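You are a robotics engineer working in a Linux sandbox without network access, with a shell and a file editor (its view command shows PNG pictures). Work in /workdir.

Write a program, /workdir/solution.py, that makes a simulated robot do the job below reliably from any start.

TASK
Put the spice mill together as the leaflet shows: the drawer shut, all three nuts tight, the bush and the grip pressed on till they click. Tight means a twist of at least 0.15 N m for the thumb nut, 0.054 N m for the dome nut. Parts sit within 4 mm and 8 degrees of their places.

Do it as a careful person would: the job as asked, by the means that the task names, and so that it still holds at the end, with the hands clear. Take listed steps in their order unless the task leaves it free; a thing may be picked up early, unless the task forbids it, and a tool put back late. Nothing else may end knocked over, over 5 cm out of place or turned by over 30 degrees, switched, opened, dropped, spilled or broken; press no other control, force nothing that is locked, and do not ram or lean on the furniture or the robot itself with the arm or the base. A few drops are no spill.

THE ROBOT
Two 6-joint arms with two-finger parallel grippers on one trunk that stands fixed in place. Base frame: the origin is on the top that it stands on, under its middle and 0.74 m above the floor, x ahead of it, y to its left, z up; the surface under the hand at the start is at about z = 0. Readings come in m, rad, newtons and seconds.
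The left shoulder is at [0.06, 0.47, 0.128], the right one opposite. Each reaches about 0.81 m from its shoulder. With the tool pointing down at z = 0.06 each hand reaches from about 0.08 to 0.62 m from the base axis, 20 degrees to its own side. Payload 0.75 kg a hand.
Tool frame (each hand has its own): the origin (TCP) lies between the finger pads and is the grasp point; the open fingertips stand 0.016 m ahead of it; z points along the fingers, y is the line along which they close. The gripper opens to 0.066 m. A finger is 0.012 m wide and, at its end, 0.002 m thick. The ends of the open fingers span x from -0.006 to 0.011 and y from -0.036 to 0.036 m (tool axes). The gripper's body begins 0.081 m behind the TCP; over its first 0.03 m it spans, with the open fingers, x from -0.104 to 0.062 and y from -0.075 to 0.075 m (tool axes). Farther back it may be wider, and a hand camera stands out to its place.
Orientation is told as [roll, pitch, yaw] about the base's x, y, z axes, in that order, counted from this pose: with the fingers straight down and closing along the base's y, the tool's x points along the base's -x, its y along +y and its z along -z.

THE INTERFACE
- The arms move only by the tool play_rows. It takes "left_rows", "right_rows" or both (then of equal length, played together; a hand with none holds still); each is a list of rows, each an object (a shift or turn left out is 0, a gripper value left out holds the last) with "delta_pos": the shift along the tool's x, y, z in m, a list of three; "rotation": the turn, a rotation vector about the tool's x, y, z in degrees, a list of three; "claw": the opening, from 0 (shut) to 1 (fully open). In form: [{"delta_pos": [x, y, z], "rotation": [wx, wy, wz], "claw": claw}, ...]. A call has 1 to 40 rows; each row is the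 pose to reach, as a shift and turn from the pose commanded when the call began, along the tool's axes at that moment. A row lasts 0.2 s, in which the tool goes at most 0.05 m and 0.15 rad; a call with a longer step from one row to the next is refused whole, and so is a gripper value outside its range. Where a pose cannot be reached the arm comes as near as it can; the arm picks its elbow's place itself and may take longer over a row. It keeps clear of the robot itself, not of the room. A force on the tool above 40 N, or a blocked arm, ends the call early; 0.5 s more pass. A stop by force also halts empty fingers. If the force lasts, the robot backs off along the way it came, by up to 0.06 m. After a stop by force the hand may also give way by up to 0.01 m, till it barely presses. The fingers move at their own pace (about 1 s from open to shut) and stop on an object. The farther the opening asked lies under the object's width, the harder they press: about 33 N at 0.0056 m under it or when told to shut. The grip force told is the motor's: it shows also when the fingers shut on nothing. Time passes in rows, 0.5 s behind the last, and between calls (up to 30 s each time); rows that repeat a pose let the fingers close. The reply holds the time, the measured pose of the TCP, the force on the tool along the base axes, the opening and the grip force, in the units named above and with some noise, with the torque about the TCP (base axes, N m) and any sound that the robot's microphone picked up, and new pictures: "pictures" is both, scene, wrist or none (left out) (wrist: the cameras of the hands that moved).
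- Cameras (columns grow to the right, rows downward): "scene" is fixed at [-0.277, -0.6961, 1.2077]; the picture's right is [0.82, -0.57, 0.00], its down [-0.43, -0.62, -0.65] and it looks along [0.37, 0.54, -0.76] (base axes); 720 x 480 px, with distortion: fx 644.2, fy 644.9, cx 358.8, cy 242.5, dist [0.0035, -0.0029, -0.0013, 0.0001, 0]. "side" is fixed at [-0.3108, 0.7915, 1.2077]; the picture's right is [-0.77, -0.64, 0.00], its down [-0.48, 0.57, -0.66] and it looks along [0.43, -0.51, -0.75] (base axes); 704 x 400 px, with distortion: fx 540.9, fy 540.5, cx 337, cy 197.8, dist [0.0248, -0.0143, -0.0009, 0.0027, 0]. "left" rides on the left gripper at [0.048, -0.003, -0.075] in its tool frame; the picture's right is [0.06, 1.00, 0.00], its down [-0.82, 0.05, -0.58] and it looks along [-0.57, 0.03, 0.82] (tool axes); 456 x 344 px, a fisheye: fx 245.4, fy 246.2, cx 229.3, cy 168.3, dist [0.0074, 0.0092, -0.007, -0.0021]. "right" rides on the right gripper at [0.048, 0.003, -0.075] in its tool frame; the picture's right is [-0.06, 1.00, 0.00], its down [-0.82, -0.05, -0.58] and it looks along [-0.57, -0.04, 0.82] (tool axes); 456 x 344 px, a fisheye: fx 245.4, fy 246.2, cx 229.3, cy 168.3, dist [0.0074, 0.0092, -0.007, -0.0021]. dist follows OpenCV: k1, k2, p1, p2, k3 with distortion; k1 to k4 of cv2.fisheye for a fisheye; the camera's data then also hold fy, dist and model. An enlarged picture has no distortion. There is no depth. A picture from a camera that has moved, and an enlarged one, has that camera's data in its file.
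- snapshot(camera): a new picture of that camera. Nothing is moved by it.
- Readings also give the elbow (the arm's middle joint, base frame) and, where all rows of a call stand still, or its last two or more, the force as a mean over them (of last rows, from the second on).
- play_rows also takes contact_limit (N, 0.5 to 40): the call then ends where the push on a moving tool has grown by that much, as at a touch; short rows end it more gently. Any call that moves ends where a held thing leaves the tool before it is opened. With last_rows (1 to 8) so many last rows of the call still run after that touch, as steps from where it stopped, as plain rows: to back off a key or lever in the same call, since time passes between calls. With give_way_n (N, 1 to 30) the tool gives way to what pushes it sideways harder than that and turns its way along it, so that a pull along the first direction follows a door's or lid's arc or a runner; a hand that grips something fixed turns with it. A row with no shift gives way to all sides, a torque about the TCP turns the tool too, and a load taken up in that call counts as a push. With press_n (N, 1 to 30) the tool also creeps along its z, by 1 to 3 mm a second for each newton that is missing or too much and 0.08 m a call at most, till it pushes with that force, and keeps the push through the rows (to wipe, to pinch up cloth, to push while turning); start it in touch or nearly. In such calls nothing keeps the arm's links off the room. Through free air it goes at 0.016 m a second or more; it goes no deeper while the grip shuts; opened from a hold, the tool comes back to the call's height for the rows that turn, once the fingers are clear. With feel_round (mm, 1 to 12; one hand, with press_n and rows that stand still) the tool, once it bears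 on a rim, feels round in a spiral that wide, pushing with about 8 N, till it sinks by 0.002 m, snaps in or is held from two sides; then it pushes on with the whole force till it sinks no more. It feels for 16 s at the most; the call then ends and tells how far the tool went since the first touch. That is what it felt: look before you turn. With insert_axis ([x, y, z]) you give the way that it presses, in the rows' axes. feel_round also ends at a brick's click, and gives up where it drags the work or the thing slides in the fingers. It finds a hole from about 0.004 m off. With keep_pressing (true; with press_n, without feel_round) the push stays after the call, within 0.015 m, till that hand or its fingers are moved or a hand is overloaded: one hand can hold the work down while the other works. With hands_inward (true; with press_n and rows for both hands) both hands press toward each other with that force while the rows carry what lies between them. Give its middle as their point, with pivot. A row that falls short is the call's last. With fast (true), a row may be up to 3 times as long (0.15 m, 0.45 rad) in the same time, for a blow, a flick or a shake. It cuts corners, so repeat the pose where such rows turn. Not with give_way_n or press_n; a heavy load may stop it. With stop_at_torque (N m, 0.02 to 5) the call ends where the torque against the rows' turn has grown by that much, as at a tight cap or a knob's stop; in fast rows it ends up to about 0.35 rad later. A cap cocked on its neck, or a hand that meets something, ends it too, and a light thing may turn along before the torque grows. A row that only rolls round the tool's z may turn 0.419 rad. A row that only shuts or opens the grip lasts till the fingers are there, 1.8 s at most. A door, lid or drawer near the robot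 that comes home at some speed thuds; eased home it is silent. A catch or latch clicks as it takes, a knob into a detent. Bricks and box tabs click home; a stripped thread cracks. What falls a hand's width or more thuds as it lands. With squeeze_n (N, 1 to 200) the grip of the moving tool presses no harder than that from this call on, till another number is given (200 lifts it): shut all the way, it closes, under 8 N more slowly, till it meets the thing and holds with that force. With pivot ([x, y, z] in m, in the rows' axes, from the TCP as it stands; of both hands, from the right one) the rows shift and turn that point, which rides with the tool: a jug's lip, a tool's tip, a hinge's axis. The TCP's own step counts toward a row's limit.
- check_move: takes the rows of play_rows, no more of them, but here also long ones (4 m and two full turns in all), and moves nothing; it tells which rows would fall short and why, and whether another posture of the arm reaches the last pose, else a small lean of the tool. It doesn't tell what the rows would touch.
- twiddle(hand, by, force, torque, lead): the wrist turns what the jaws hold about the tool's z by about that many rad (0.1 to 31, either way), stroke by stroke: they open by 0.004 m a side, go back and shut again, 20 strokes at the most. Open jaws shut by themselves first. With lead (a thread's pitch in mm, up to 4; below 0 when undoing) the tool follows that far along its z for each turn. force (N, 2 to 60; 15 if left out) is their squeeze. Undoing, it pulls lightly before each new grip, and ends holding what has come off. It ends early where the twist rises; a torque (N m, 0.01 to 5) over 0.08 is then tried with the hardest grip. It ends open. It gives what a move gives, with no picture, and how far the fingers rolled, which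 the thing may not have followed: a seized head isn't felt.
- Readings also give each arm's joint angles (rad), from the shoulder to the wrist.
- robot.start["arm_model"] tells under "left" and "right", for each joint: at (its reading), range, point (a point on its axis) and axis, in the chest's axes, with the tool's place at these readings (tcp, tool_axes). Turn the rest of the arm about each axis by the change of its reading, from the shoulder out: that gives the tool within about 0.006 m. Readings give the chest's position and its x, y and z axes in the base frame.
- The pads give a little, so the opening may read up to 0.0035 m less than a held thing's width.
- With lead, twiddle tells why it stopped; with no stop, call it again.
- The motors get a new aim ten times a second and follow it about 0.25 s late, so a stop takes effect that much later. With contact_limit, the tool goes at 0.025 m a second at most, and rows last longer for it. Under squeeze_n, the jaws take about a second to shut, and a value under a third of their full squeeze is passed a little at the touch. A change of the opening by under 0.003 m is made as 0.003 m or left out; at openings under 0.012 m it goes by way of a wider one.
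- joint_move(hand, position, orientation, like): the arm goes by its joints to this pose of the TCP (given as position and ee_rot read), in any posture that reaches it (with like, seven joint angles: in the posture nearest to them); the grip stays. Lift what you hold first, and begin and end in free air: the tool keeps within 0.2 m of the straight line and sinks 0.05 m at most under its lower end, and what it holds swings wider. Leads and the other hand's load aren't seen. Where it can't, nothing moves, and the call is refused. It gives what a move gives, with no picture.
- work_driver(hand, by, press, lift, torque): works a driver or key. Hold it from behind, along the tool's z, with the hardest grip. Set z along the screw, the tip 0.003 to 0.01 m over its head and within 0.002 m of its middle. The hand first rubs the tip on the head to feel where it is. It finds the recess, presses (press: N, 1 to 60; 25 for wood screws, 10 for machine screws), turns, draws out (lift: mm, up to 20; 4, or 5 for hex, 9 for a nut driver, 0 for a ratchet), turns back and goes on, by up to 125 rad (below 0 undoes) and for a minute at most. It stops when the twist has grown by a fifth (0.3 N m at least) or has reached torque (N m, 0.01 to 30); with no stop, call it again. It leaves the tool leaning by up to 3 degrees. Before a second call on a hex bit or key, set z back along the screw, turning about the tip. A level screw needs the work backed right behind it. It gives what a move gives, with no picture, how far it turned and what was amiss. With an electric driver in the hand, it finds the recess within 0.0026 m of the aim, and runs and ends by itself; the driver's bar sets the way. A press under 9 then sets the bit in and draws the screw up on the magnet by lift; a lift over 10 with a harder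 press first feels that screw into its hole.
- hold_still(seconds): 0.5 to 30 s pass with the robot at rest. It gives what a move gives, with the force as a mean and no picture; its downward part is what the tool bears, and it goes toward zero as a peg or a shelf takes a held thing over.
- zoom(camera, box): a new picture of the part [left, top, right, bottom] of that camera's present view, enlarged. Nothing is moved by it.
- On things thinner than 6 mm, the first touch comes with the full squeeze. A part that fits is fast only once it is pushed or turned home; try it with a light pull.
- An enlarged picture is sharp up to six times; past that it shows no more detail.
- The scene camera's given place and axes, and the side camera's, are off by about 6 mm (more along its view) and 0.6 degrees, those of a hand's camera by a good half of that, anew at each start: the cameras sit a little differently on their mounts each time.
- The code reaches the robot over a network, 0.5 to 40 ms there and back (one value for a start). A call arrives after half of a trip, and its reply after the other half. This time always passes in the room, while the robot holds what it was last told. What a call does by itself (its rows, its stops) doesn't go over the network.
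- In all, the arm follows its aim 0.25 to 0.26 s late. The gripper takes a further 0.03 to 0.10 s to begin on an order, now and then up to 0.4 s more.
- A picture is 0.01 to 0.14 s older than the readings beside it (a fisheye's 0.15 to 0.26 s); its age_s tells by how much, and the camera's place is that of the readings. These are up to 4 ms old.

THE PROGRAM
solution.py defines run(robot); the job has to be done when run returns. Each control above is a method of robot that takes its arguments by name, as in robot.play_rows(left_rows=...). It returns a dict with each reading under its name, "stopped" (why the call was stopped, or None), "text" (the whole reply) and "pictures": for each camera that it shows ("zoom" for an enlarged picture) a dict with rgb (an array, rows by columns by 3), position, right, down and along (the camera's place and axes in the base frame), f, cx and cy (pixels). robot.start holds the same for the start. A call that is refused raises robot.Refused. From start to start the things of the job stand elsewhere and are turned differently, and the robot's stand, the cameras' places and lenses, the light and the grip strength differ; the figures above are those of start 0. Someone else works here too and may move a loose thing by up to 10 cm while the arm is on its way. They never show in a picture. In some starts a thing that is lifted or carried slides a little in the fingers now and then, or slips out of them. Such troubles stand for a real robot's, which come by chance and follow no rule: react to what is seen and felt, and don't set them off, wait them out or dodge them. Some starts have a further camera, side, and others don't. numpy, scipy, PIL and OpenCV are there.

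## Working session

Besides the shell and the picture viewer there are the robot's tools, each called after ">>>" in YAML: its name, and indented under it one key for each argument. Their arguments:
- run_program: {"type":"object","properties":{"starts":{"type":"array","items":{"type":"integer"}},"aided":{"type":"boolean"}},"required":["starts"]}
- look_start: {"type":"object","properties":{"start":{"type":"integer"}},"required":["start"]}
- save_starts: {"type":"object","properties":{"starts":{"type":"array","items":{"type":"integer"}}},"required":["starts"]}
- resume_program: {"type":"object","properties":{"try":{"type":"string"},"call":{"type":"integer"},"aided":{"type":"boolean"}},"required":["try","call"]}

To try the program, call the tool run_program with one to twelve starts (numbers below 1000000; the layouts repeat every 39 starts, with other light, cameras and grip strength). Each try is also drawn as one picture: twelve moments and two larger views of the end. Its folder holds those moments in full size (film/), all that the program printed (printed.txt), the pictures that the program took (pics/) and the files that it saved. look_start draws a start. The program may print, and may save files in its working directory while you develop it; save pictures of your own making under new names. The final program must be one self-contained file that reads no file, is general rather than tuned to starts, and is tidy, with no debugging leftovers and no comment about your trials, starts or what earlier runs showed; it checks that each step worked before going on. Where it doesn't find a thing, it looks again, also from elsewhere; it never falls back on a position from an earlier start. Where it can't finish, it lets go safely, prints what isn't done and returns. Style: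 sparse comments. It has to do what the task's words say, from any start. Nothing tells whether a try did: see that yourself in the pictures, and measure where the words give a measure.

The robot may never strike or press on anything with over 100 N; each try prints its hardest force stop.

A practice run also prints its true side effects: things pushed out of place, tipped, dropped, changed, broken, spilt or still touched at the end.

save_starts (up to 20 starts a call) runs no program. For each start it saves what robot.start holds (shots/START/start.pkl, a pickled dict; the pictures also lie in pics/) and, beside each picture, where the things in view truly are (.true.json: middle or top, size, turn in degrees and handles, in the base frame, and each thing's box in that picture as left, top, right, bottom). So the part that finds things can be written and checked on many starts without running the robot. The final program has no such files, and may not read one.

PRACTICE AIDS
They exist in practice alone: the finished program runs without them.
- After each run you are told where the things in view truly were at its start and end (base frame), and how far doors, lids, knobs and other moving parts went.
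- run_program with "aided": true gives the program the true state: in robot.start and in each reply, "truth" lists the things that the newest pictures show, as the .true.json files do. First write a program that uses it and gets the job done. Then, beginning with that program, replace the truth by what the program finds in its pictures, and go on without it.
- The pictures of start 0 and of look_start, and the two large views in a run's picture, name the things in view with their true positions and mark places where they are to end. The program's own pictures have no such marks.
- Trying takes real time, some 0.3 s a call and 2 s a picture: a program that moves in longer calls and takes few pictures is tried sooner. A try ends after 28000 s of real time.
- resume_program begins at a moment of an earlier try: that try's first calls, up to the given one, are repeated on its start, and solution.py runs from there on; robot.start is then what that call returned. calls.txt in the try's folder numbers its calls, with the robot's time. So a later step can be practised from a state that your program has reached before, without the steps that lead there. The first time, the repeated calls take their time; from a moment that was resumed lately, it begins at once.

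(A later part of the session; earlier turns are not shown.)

```bash
cd /workdir && cat src/geo.py src/vis.py src/arm.py
```

```text
"""Assembles the spice mill with two arms, guided by the hand cameras."""
import collections
import contextlib
import itertools
import math

import cv2
import numpy as np
from scipy.spatial import ConvexHull
from scipy.spatial.transform import Rotation

MM = 0.001
DEG = math.pi / 180
EX, EY, EZ = np.eye(3)
DOWN = np.diag([-1.0, 1.0, -1.0])


class Trouble(Exception):
    pass


# ---------------------------------------------------------------- geometry

def first(row):
    return row[0]


def norm(v):
    return float(np.linalg.norm(v))


def unit(v):
    return np.asarray(v, float) / norm(v)


def rot(v):
    return cv2.Rodrigues(np.asarray(v, float).reshape(3, 1))[0]


def rotvec(R):
    v = np.array([R[2, 1] - R[1, 2], R[0, 2] - R[2, 0], R[1, 0] - R[0, 1]]) / 2
    s, c = norm(v), (R[0, 0] + R[1, 1] + R[2, 2] - 1) / 2
    if c < -0.9:
        return Rotation.from_matrix(R).as_rotvec()
    return v * math.atan2(s, c) / s if s > 1e-12 else v


def ry(a):
    c, s = math.cos(a), math.sin(a)
    return np.array([[c, 0, s], [0, 1, 0], [-s, 0, c]])


def rz(a):
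    c, s = math.cos(a), math.sin(a)
    return np.array([[c, -s, 0], [s, c, 0], [0, 0, 1]])


def pose(R=None, p=(0, 0, 0)):
    T = np.eye(4)
    if R is not None:
        T[:3, :3] = R
    T[:3, 3] = p
    return T


def shift(x=0.0, y=0.0, z=0.0):
    return pose(None, (x, y, z))


def inv(T):
    return pose(T[:3, :3].T, -T[:3, :3].T @ T[:3, 3])


def apply(T, P):
    return np.asarray(P, float) @ T[:3, :3].T + T[:3, 3]


def moved(T, d):
    return T @ pose(rot(d[3:]), d[:3])


def offset(A, B):
    D = inv(A) @ B
    return np.concatenate([D[:3, 3], rotvec(D[:3, :3])])


def wrap(a, period=2 * math.pi):
    return (a + period / 2) % period - period / 2


def bearing(v):
    return math.atan2(v[1], v[0])


def info(mm, deg, R=np.eye(3)):
    """Information of a pose known to within mm and deg along the axes in which R is its attitude."""
    A = np.kron(np.eye(2), R)
    return A.T @ np.diag(1 / np.r_[np.ones(3) * mm * MM, np.ones(3) * deg * DEG]**2) @ A


def attitude(heading, lean=0.0, roll=0.0):
    """A tool pointing down, its tip swung by lean toward the heading."""
    return rz(heading) @ ry(-lean) @ DOWN @ rz(roll)



# ---------------------------------------------------------------- shapes

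class Lathe:
    """A turned solid: (r, z) corners in mm, counter-clockwise round its section."""

    def __init__(self, profile, at=(0, 0, 0), R=None, soft=()):
        self.pr = np.array(profile, float) / 1000
        self.T = pose(R, np.array(at) / 1000)
        self.soft = soft
        a, b = self.pr, np.roll(self.pr, -1, 0)
        keep = (a[:, 0] > 0) | (b[:, 0] > 0)
        self.a, self.b = a[keep], b[keep]

    def hits(self, P, D):
        o, d = (P - self.T[:3, 3]) @ self.T[:3, :3], D @ self.T[:3, :3]
        dz = np.where(np.abs(d[:, 2]) < 1e-9, 1e-9, d[:, 2])
        best = np.full(len(P), np.inf)
        dd, od, oo = (d[:, :2]**2).sum(1), (o[:, :2] * d[:, :2]).sum(1), (o[:, :2]**2).sum(1)
        for (r0, z0), (r1, z1) in zip(self.a, self.b):
            if abs(z1 - z0) < 1e-6:
                t = (z0 - o[:, 2]) / dz
                rr = oo + 2 * od * t + dd * t * t
                best = np.where((t > 0) & (t < best) & (rr >= min(r0, r1)**2) & (rr <= max(r0, r1)**2), t, best)
                continue
            k = (r1 - r0) / (z1 - z0)
            u, v = r0 + k * (o[:, 2] - z0), k * dz
            A, B, C = dd - v * v, od - u * v, oo - u * u
            A = np.where(np.abs(A) < 1e-12, 1e-12, A)
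            disc = B * B - A * C
            root = np.sqrt(np.maximum(disc, 0))
            for t in ((-B - root) / A, (-B + root) / A):
                z = o[:, 2] + t * dz
                best = np.where((disc > 0) & (t > 0) & (t < best) & (z >= min(z0, z1)) & (z <= max(z0, z1)), t, best)
        return best

    def edges(self, eye, step):
        e = (eye - self.T[:3, 3]) @ self.T[:3, :3]
        out, n = [], len(self.pr)
        for i, (r, z) in enumerate(self.pr):
            (rp, zp), (rn, zn) = self.pr[i - 1], self.pr[(i + 1) % n]
            n0, n1 = unit([z - zp, rp - r]), unit([zn - z, r - rn])
            if r > 0:
                m = max(12, int(2 * math.pi * r / step))
                a = (np.arange(m) + 0.5) * 2 * math.pi / m
                c, s, one = np.cos(a), np.sin(a), np.ones(m)
                P, N = np.c_[r * c, r * s, z * one], unit(n0 + n1)
                v = e - P
                rad = v[:, 0] * c + v[:, 1] * s
                outline = (rad * n0[0] + v[:, 2] * n0[1]) * (rad * n1[0] + v[:, 2] * n1[1]) < 0
                rows = np.c_[P, -s, c, 0 * one, N[0] * c, N[0] * s, N[1] * one, outline]
                out.append(rows[outline] if i in self.soft else rows)
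            length = math.hypot(rn - r, zn - z)
            if zn > z + 1e-6 and max(r, rn) > 0:
                cos = -(n1[1] * (e[2] - z) - n1[0] * r) / (n1[0] * max(math.hypot(e[0], e[1]), 1e-9))
                if abs(cos) < 1:
                    m = max(1, round(length / step))
                    t = (np.arange(m) + 0.5) / m
                    for a in math.atan2(e[1], e[0]) + np.array([1, -1]) * math.acos(cos):
                        c, s = math.cos(a), math.sin(a)
                        rr = r + (rn - r) * t
                        rest = [(rn - r) * c / length, (rn - r) * s / length, (zn - z) / length, n1[0] * c, n1[0] * s, n1[1], 1]
                        out.append(np.c_[rr * c, rr * s, z + (zn - z) * t, np.tile(rest, (m, 1))])
        E = np.vstack(out)
        R = self.T[:3, :3].T
        return np.c_[apply(self.T, E[:, :3]), E[:, 3:6] @ R, E[:, 6:9] @ R, E[:, 9]]


class Hull:
    """The convex hull of some corners, in mm."""

    def __init__(self, corners):
        self.V = np.array(corners, float) / 1000
        h = ConvexHull(self.V)
        self.planes = np.unique(h.equations.round(7), axis=0)
        self.lines = []
        for i, (face, others) in enumerate(zip(h.simplices, h.neighbors)):
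            for k, j in enumerate(others):
                if j > i and h.equations[i, :3] @ h.equations[j, :3] < 0.99:
                    a, b = self.V[np.delete(face, k)]
                    self.lines.append((a, b, h.equations[i, :3], h.equations[j, :3]))

    def hits(self, P, D):
        den = D @ self.planes[:, :3].T
        den = np.where(np.abs(den) < 1e-12, 1e-12, den)
        t = -(P @ self.planes[:, :3].T + self.planes[:, 3]) / den
        t0, t1 = np.where(den < 0, t, -np.inf).max(1), np.where(den > 0, t, np.inf).min(1)
        return np.where((t0 < t1) & (t1 > 0), np.maximum(t0, 0), np.inf)

    def edges(self, eye, step):
        out = [np.zeros((0, 10))]
        for a, b, n0, n1 in self.lines:
            f0, f1 = n0 @ (eye - a) > 0, n1 @ (eye - a) > 0
            if f0 or f1:
                m = max(1, round(np.linalg.norm(b - a) / step))
                t = (np.arange(m)[:, None] + 0.5) / m
                out.append(np.c_[a + (b - a) * t, np.tile([*unit(b - a), *unit(n0 + n1), f0 != f1], (m, 1))])
        return np.vstack(out)


def box(xs, ys, zs):
    return Hull([(x, y, z) for x in xs for y in ys for z in zs])


def tube(r_in, r_out, z0, z1, at=(0, 0, 0)):
    return Lathe([(r_in, z0), (r_out, z0), (r_out, z1), (r_in, z1)], at)


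def first_hit(bodies, P, D):
    best = np.full(len(P), np.inf)
    for shape, T in bodies:
        o, d = (P - T[:3, 3]) @ T[:3, :3], D @ T[:3, :3]
        for solid in shape:
            best = np.minimum(best, solid.hits(o, d))
    return best


# ---------------------------------------------------------------- pictures

class View:
    """A picture; points and poses handed to it are in its camera's frame."""

    def __init__(self, pic):
        self.rgb = pic['rgb']
        self.h, self.w = self.rgb.shape[:2]
        self.f = np.array([pic['f'], pic.get('fy', pic['f'])])
        self.c = np.array([pic['cx'], pic['cy']])
        self.fisheye = pic.get('model') == 'fisheye'
        self.k = pic.get('dist', [0] * 5)
        U, _, V = np.linalg.svd(np.array([pic['right'], pic['down'], pic['along']]).T)
        self.told = pose(U @ V, pic['position'])
        self.maps = {}
        self.smooth = cv2.GaussianBlur(self.rgb.astype(np.float32), (0, 0), 0.7)
        self.log = np.log(self.smooth + 20)

    def bend(self, t):
        k, u = self.k, t * t
        return 1 + u * (k[0] + u * (k[1] + (u * (k[2] + u * k[3]) if self.fisheye else 0)))

    def pixels(self, P):
        r = np.maximum(np.hypot(P[:, 0], P[:, 1]), 1e-9)
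        t = np.arctan2(r, P[:, 2]) if self.fisheye else np.minimum(r / np.maximum(P[:, 2], 1e-6), 20)
        return P[:, :2] * (t * self.bend(np.minimum(t, 1.3)) / r)[:, None] * self.f + self.c

    def rays(self, px):
        u = (px - self.c) / self.f
        r = t = np.maximum(np.hypot(u[:, 0], u[:, 1]), 1e-9)
        for _ in range(4):
            t = r / self.bend(np.minimum(t, 1.3))
        t = t if self.fisheye else np.arctan(t)
        return np.c_[u * (np.sin(t) / r)[:, None], np.cos(t)]

    def inside(self, px, margin=3):
        ok = (px[:, 0] > margin) & (px[:, 1] > margin) & (px[:, 0] < self.w - 1 - margin) & (px[:, 1] < self.h - 1 - margin)
        return ok & (np.linalg.norm(px - self.c, axis=1) < 250) if self.fisheye else ok

    def sample(self, image, px):
        n = px.size // 2
        sheet = np.resize(px.astype(np.float32), (n // 256 + 1, 256, 2))
        values = cv2.remap(image, sheet, None, cv2.INTER_LINEAR, borderMode=cv2.BORDER_REPLICATE)
        return values.reshape(-1, *image.shape[2:])[:n].reshape(px.shape[:-1] + image.shape[2:])

    def outline(self, shape, T, others=(), spacing=5, only=False):
        """Visible edge points of a shape: own-frame points, pixels, outward normals, outline flags."""
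        eye = inv(T)[:3, 3]
        step = spacing * np.linalg.norm(eye) / self.f[0]
        E = np.vstack([np.c_[e, np.full(len(e), i)] for i, e in enumerate(s.edges(eye, step) for s in shape)])
        P = apply(T, E[:, :3])
        px = self.pixels(P)
        keep = self.inside(px) & (P[:, 2] > 0.005) & ((E[:, 9] > 0) | (not only))
        E, P, px = E[keep], P[keep], px[keep]
        Q = P + E[:, 6:9] @ T[:3, :3].T * 3e-4
        dist = np.linalg.norm(Q, axis=1)
        keep = first_hit([(shape, T), *others], Q, -Q / dist[:, None]) > dist
        tangent = self.pixels(P + E[:, 3:6] @ T[:3, :3].T * 1e-4) - px
        size = np.linalg.norm(tangent, axis=1)
        keep &= size > 0.2e-4 * self.f[0] / dist
        n = np.c_[tangent[:, 1], -tangent[:, 0]] / np.maximum(size, 1e-12)[:, None]
        n *= np.where(((self.pixels(Q) - px) * n).sum(1) < 0, -1, 1)[:, None]
        return E[keep, :3], px[keep], n[keep], E[keep, 9] > 0, E[keep, 10].astype(int)

    def peaks(self, px, n, reach):
        """Offsets and strengths of the strongest colour steps along each normal."""
        s = np.arange(-reach - 2, reach + 3)
        line = px[:, None] + s[None, :, None] * n[:, None]
        side = np.c_[-n[:, 1], n[:, 0]][:, None]
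        prof = sum(self.sample(self.smooth, line + k * side) for k in (-2, -1, 0, 1, 2)) / 5
        g = np.linalg.norm(prof[:, 2:] - prof[:, :-2], axis=2) / 2
        a, b, c = g[:, :-2], g[:, 1:-1], g[:, 2:]
        top = np.where((b >= a) & (b > c), b, 0) / (prof[:, 2:-2].mean(2) + 20)
        off = s[2:-2] + 0.5 * (a - c) / np.minimum(a - 2 * b + c, -1e-9) * (top > 0)
        idx = np.argsort(-top, axis=1)[:, :4]
        return np.take_along_axis(off, idx, 1), np.take_along_axis(top, idx, 1)


def responses(view, scale):
    """For eight edge directions, how clearly the picture shows such an edge near each pixel."""
    im = cv2.GaussianBlur(cv2.resize(view.log, None, fx=1 / scale, fy=1 / scale, interpolation=cv2.INTER_AREA), (0, 0), 0.6)
    gx, gy = cv2.Sobel(im, -1, 1, 0, scale=0.125), cv2.Sobel(im, -1, 0, 1, scale=0.125)
    xx, xy, yy = (gx * gx).sum(2), (gx * gy).sum(2), (gy * gy).sum(2)
    size = np.sqrt(xx + yy)
    gain = size / (size + 0.06) / (xx + yy + 1e-9)
    maps = []
    for a in np.arange(8) * math.pi / 4:
        m = np.maximum((xx - yy) * math.cos(a) + 2 * xy * math.sin(a), 0) * gain
        m = cv2.GaussianBlur(cv2.dilate(m.astype(np.float32), np.ones((3, 3))), (0, 0), 0.8)
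        maps.append(m - 0.7 * cv2.GaussianBlur(m, (0, 0), 6))
    return maps


def shifts(view, px, n, w, reach, scale, gate):
    """Scores of an outline at all shifts within reach (pixels)."""
    if scale not in view.maps:
        view.maps[scale] = responses(view, scale)
    r = math.ceil(reach / scale)
    gate = 1 if gate is None else cv2.resize(gate, view.maps[scale][0].shape[::-1], interpolation=cv2.INTER_AREA)
    maps = [np.pad(m * gate, r + 2) for m in view.maps[scale]]
    at = np.round((px + 0.5) / scale - 0.5).astype(int) + 2
    bins = np.round(np.arctan2(n[:, 1], n[:, 0]) * 8 / math.pi).astype(int) % 8
    total = np.zeros((2 * r + 1, 2 * r + 1), np.float32)
    for (x, y), b, k in zip(at, bins, w):
        total += k * maps[b][y:y + 2 * r + 1, x:x + 2 * r + 1]
    return total / max(w.sum(), 1e-6), r


def coarse(view, shape, T, others, reach, scale=3, gate=None):
    """Shifts a shape across the picture to where its edges show best; the gate weighs the pixels."""
    P, px, n, ol, _ = view.outline(shape, T, others, max(7, 1.5 * scale))
    if len(px) < 5:
        return T, 0.0
    total, r = shifts(view, px, n, np.where(ol, 1, 0.5), reach, scale, gate)
    y, x = np.unravel_index(total.argmax(), total.shape)
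    mid = px.mean(0)
    a, b = view.rays(np.array([mid, mid + np.array([x - r, y - r]) * scale]))
    return pose(rot(np.cross(a, b))) @ T, total.max()


def refine(view, shape, T, prior, others=(), reaches=(10, 5, 3), keep=None, only=False):
    """Fits a pose to the picture's edges. prior: (pose, 6 x 6 information in its frame)."""
    for reach in reaches:
        P, px, n, ol, idx = view.outline(shape, T, others, only=only)
        if len(px) < 5:
            return T, prior[1], 0.0
        off, g = view.peaks(px, n, reach)
        w0 = g / (g + 0.04) * np.where(ol, 1, 0.6)[:, None] * (g > 0.012)
        for sigma in reach * np.array([0.6, 0.45, 0.3, 0.22]):
            X = apply(T, P)
            now = view.pixels(X)
            G = np.stack([((view.pixels(X + 1e-5 * e) - now) * n).sum(1) for e in T[:3, :3].T], 1) / 1e-5
            J = np.c_[G, np.cross(P, G)]
            r = off + ((px - now) * n).sum(1)[:, None]
            w = w0 / (1 + (r / sigma)**2)**2
            pick = w.argmax(1)[:, None]
            r, w = np.take_along_axis(r, pick, 1)[:, 0], np.take_along_axis(w, pick, 1)[:, 0]
            H = (J.T * w) @ J / 4
            T = moved(T, np.linalg.solve(H + prior[1], J.T @ (w * r) / 4 - prior[1] @ offset(prior[0], T)))
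    if keep is not None:
        keep.update(P=P, px=px, n=n, r=r, w=w, idx=idx, ol=ol, J=J)
    return T, H, (w.sum() / len(w))


# ---------------------------------------------------------------- arms

SHOULDER = {'left': np.array([0.06, 0.47, 0.128]), 'right': np.array([0.06, -0.47, 0.128])}
SIGN = {'left': -1, 'right': 1}
UPPER, FORE, WRIST, BEND = math.hypot(0.06, 0.3), 0.3, 0.1997, math.atan2(0.06, 0.3)
LOW = np.array([-2.9, -1.6, BEND + 0.1, -2.0, 0.15, -2.9])
HIGH = np.array([2.9, 1.15, 3.0, 2.0, 2.14, 2.9])
MOUNT = {'left': pose(rot(np.radians([-28.09, -26.46, 83.63])), [0.0479, -0.00295, -0.07475]),
         'right': pose(rot(np.radians([-26.87, -28.54, 90.21])), [0.0479, 0.0028, -0.0757])}
OPEN = 0.066
PAD = np.array([0.0023, 0.0, 0.016])


def links(side, q):
    """The tool's pose, the elbow, the wrist and the joints' axes."""
    s = SIGN[side]
    A = rz(s * q[0])
    elbow = SHOULDER[side] + A @ ry(q[1]) @ [0.06, 0, 0.3]
    B = A @ ry(q[1] + q[2])
    wrist = elbow + B[:, 2] * FORE
    C = B @ rz(s * q[3])
    R = C @ ry(q[4]) @ rz(s * q[5])
    axes = np.array([s * EZ, A[:, 1], A[:, 1], s * B[:, 2], C[:, 1], s * R[:, 2]])
    return pose(R, wrist + R[:, 2] * WRIST), elbow, wrist, axes


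def fk(side, q):
    return links(side, q)[0]


def jacobian(side, q, point):
    _, elbow, wrist, axes = links(side, q)
    on = np.array([SHOULDER[side], SHOULDER[side], elbow, wrist, wrist, wrist])
    return np.vstack([np.cross(axes, point - on).T, axes.T])


def ik(side, T):
    s = SIGN[side]
    w = T[:3, 3] - T[:3, 2] * WRIST - SHOULDER[side]
    h, r, d = bearing(w), math.hypot(w[0], w[1]), norm(w)
    if d > UPPER + FORE - 1e-4 or r < 0.06:
        return None
    q1 = math.atan2(r, w[2]) - math.acos((UPPER**2 + d * d - FORE**2) / (2 * UPPER * d)) - BEND
    q2 = math.pi - math.acos((UPPER**2 + FORE**2 - d * d) / (2 * UPPER * FORE)) + BEND
    M = (rz(h) @ ry(q1 + q2)).T @ T[:3, :3]
    q = np.array([s * h, q1, q2, s * bearing(M[:, 2]), math.acos(np.clip(M[2, 2], -1, 1)), s * math.atan2(M[2, 1], -M[2, 0])])
    return q if np.all(q >= LOW) and np.all(q <= HIGH) else None


def weight(side, q):
    """The torque of the arm's own weight on each joint."""
    T, elbow, wrist, axes = links(side, q)
    lumps = [(0.3 * SHOULDER[side] + 0.7 * elbow, 0.79), (0.4 * elbow + 0.6 * wrist, 0.73), (apply(T, [-0.008, 0, -0.1]), 0.72)]
    on = [SHOULDER[side], SHOULDER[side], elbow, wrist, wrist, wrist]
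    first = [0, 0, 1, 2, 2, 2]
    return np.array([9.81 * sum(m * ((p - o)[0] * a[1] - (p - o)[1] * a[0]) for p, m in lumps[k:]) for o, a, k in zip(on, axes, first)])


SAG = np.array([0, 2.8, 2.1, 0, 6.6, 0]) * 0.001
DRAG = np.array([2.2, 5.8, 8, 3, 2.7, 4]) * 0.001
DRAG_BY_LOAD = np.array([0, 1.0, 0, 0, 0, 0]) * 0.001
STIFFNESS = np.array([70, 320, 280, 75, 130, 10])
HOP = np.array([0, 0, 0.012])


def fingers(opening):
    """The two blades and their two carriers, as the camera sees them."""
    y = opening * 500 + 0.6
    carrier = ((27.8, -52), (26.4, -47.5), (22.7, -44.5), (-26.7, -52), (-21.7, -40), (16.3, -40), (-21.7, -85), (24.3, -85))
    blades = [Hull([(x, s * (y + t), 16) for x in (-2.9, 7.5) for t in (0, 1)]
                   + [(x, s * (y + t), -40) for x in (-20.2, 20.3) for t in (4.45, 21)]) for s in (1, -1)]
    return blades + [Hull([(x, s * (y + t), z) for x, z in carrier for t in (5.5, 22)]) for s in (1, -1)]


def root(H, mm, deg):
    return np.linalg.cholesky(np.linalg.inv(np.linalg.inv(H) + np.linalg.inv(info(mm, deg)))).T


class Arm:
    """Joint vectors are true angles, the readings plus self.zero; poses are in the room's frame."""

    def __init__(self, robot, side):
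        self.robot, self.side = robot, side
        self.base, self.zero, self.mount = np.eye(4), np.zeros(6), MOUNT[side]
        self.sent = self.wide = self.held = self.grasp = self.carrying = None
        self.mounts, self.sights = [], []
        self.take(robot.start)

    @property
    def q(self):
        return self.read + self.zero

    @property
    def aim(self):
        return self.sent + self.zero

    @property
    def T(self):
        return self.at(self.q)

    @property
    def camera(self):
        return self.T @ self.mount

    @property
    def wound(self):
        return SIGN[self.side] * self.q[5]

    def at(self, q):
        return self.base @ fk(self.side, q)

    def solve(self, T):
        return ik(self.side, inv(self.base) @ T)

    def heading(self, p):
        return bearing(np.asarray(p)[:2] - apply(self.base, SHOULDER[self.side])[:2])

    def take(self, reply):
        s = self.side
        q = np.delete(np.array(reply[s + '_joint angles'], float), 2)
        R = Rotation.from_euler('xyz', reply[s + '_ee_rot']).as_matrix() @ DOWN
        T = fk(s, q)
        w = np.array([1e4] * 3 + [1e3] * 3)
        e = np.r_[reply[s + '_position'] - T[:3, 3], rotvec(R @ T[:3, :3].T)] * w
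        J = jacobian(s, q, T[:3, 3]) * w[:, None]
        self.read = q + np.linalg.solve(J.T @ J + np.eye(6) / 0.0015**2, J.T @ e)
        self.opening = reply[s + '_opening']
        self.force, self.torque = np.array(reply[s + '_contact_force']), np.array(reply[s + '_torque'])
        self.stopped, self.text = reply['stopped'], reply['text']

    def lead(self, q, way):
        """How far the aim has to lie from q for joints that arrive there moving this way."""
        load = weight(self.side, q)
        return -SAG * load + way * (DRAG + DRAG_BY_LOAD * np.abs(load))

    def hold(self):
        """Aims at the present posture, so that the aim is known again."""
        self.sent = self.read + self.lead(self.q, 0)
        T = fk(self.side, self.sent)
        angles = Rotation.from_matrix(T[:3, :3] @ DOWN.T).as_euler('xyz')
        self.take(self.robot.joint_move(hand=self.side, position=T[:3, 3].tolist(), orientation=angles.tolist(),
                                        like=np.insert(self.sent, 2, 0).tolist()))

    def send(self, aims, speed=1.0, claw=None, rest=0, **options):
        """Plays the way through these joint aims; tells whether it got to the end."""
        path, last = [], self.sent
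        for aim in aims:
            aim = aim - self.zero
            probes = [fk(self.side, last + (aim - last) * t) for t in np.linspace(0, 1, 7)]
            steps = [offset(a, b) for a, b in zip(probes, probes[1:])]
            n = max(1, math.ceil(6 * max(max(norm(d[:3]) / 0.046, norm(d[3:]) / 0.14) for d in steps) / speed))
            path += [last + (aim - last) * (i + 1) / n for i in range(n)]
            last = aim
        path += [last] * rest
        while path:
            back = inv(fk(self.side, self.sent))
            rows = [back @ fk(self.side, q) for q in path[:40]]
            rows = [{'delta_pos': D[:3, 3].tolist(), 'rotation': np.degrees(rotvec(D[:3, :3])).tolist()} for D in rows]
            if claw is not None:
                self.carrying = None
                rows[0]['claw'] = float(np.clip(claw / OPEN, 0, 1))
            self.take(self.robot.play_rows(**{self.side + '_rows': rows}, **options))
            why, self.sent, path = self.stopped, path[:40][-1], path[40:]
            if why:
                self.hold()
            if self.carrying and ('left the tool' in (why or '') or self.opening < 0.3 * self.carrying):
                self.carrying = None
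                raise Trouble('the %s slipped out of the fingers' % self.held.kind.name)
            if why:
                self.stopped = why
                return False
        return True

    def go(self, path, **options):
        """Moves through these postures, allowing for sag and friction."""
        last, aims = self.q, [self.aim]
        for q in path:
            way = np.sign(q - last) * (np.abs(q - last) > 1e-4)
            aims.append(np.where(way == 0, aims[-1], q + self.lead(q, way)))
            last = q
        return self.send(aims[1:], **options)

    def relax(self):
        """Takes back the push on whatever the tool touches."""
        q = self.q
        self.send([np.clip(self.aim, q + self.lead(q, -0.7), q + self.lead(q, 0.7))], speed=0.3)

    def error(self, T, point):
        """What a point of the tool lacks in place and attitude, along the room's axes."""
        now = self.T
        return apply(T, point) - apply(now, point), rotvec(T[:3, :3] @ now[:3, :3].T)

    def sway(self, moves, point, **options):
        """Takes the aim through these shifts and turns about a point of the tool, each counted from where it is now."""
        C = self.base @ fk(self.side, self.sent)
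        pivot = apply(C, point)
        aims = [self.solve(shift(*pivot + step) @ pose(rot(turn)) @ shift(*-pivot) @ C) for step, turn in moves]
        if any(q is None for q in aims):
            raise Trouble('a pose is out of reach')
        return self.send([q + self.zero for q in aims], **options)

    def nudge(self, step, turn=(0, 0, 0), point=PAD, via=(), **options):
        return self.sway([(step + d, turn) for d in (*via, 0)], point, **options)

    def push(self, force, point=PAD):
        """Bears with this force on what a point of the tool touches."""
        q = self.q
        torque = jacobian(self.side, q, apply(fk(self.side, q), point))[:3].T @ (force @ self.base[:3, :3])
        return self.send([q + self.lead(q, 0) + torque / STIFFNESS], speed=0.25, rest=1)

    def settle(self, T, point=PAD, mm=0.5, deg=1.0, hop=HOP):
        """Closes in on T. Each correction comes with a hop, so that the joints' friction always acts the same way."""
        for k in range(16):
            step, turn = self.error(T, point)
            slack = 1 + 0.1 * k
            square = norm(turn / deg) < slack * DEG
            if square and norm(step / mm) < slack * MM:
                return True
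            if not self.nudge(step * [0.7, 0.7, 0.6], turn * (0 if square else 0.7), point, [hop]):
                break
        return False

    def line(self, T, start=None):
        """The postures along a straight way to T."""
        start = self.T if start is None else start
        d = offset(start, T)
        n = max(1, math.ceil(max(norm(d[:3]) / 0.02, norm(d[3:]) / 0.14)))
        path = [self.solve(moved(start, d * (i + 1) / n)) for i in range(n)]
        if any(q is None for q in path):
            raise Trouble('a pose is out of reach')
        return path

    def claw(self, opening, **options):
        self.send([self.aim], claw=opening, **options)

    def roll(self, angle, speed=2.8, **options):
        """Turns the wrist clockwise, after the fingers have done what the options ask."""
        return self.send([self.aim, self.aim + np.eye(6)[5] * SIGN[self.side] * angle], speed, **options)

    def wait(self, seconds=0.5):
        self.take(self.robot.hold_still(seconds=seconds))

    def hand(self):
        return fingers(self.opening), inv(self.mount)

    def snapshot(self):
        self.wide = View(self.robot.snapshot(camera=self.side)['pictures'][self.side])
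        return self.wide

    def zoom(self, points, margin=0.0):
        """An enlarged picture that holds these points of the room."""
        P = apply(inv(self.camera), points)
        px = self.wide.pixels(P)
        lo, hi = px.min(0), px.max(0)
        size = np.array([self.wide.w, self.wide.h]) - 1
        scale = self.wide.f[0] / norm(P.mean(0))
        half = np.clip((hi - lo) / 2 + margin * scale, max(0.045 * scale, 28), None)
        half = np.minimum(np.maximum(half, 0.7 * half.max()), size / 2)
        mid = np.clip((lo + hi) / 2, half, size - half)
        box = np.r_[mid - half, mid + half].round().astype(int).tolist()
        return View(self.robot.zoom(camera=self.side, box=box)['pictures']['zoom'])

    def gaze(self, target, azimuth, slant, distance, roll=0.0):
        """The tool pose whose camera sees the target in the upper half of its picture."""
        R = attitude(azimuth, slant - 22 * DEG, roll)
        eye = np.asarray(target) - distance * R @ ry(-22 * DEG) @ EZ
        return pose(R, eye - R @ self.mount[:3, 3])

    def see_fingers(self, view):
        """Measures how the camera sits on the hand from the outline of the open fingers."""
        shape, nominal = fingers(self.opening), inv(MOUNT[self.side])
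        blades, carriers, fits = shape[:2], shape[2:], []
        for dz in np.arange(-12, 13, 4) * MM:
            T0 = shift(z=-dz) @ nominal
            T = pose(T0[:3, :3], coarse(view, blades, T0, [(carriers, T0)], 35, 2)[0][:3, 3])
            fits.append(refine(view, blades, T, (nominal, info(6, 0.4)), [(carriers, T)], (6, 3, 2), only=True))
        self.mounts.append(max(fits, key=lambda fit: fit[2]))
        best = sorted(self.mounts, key=lambda fit: -fit[2])[:3]
        self.mount = moved(MOUNT[self.side], np.median([offset(MOUNT[self.side], inv(T)) for T, _, _ in best], 0))
        self.finger_fit = inv(self.mount), root(best[0][1], 0.3, 0.2)

    def calibrate(self, nominal):
        """Fits base, joint zeros and camera mount to the sights of the mill; returns the sights' misfits."""
        S = shift(*SHOULDER[self.side])
        spread = np.r_[np.array([20, 20, 3]) * MM, np.array([0.3, 0.3, 3, 0.2, 0.2, 3, 2, 5]) * DEG, [5 * MM] * 3, [0.4 * DEG] * 3]

        def misfit(x):
            self.base, self.zero = nominal @ moved(S, x[:6]) @ inv(S), np.r_[0, x[6:11]]
            self.mount = moved(MOUNT[self.side], x[11:])
            rows = [A @ offset(T, inv(self.at(read + self.zero) @ self.mount)) for read, T, A in self.sights]
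            return np.concatenate([*rows, self.finger_fit[1] @ offset(self.finger_fit[0], inv(self.mount)), x / spread])

        x = np.zeros(17)
        for k in range(7):
            r = misfit(x)
            J = np.stack([misfit(x + 1e-6 * e) - r for e in np.eye(17)], 1) / 1e-6
            w = np.r_[1 / np.sqrt(1 + r[:-17]**2 / (4 if k > 1 else 1e4)), np.ones(17)]
            x = x - np.linalg.solve((J.T * w) @ J, J.T @ (w * r))
        return np.linalg.norm(misfit(x)[:6 * len(self.sights)].reshape(-1, 6), axis=1)
```

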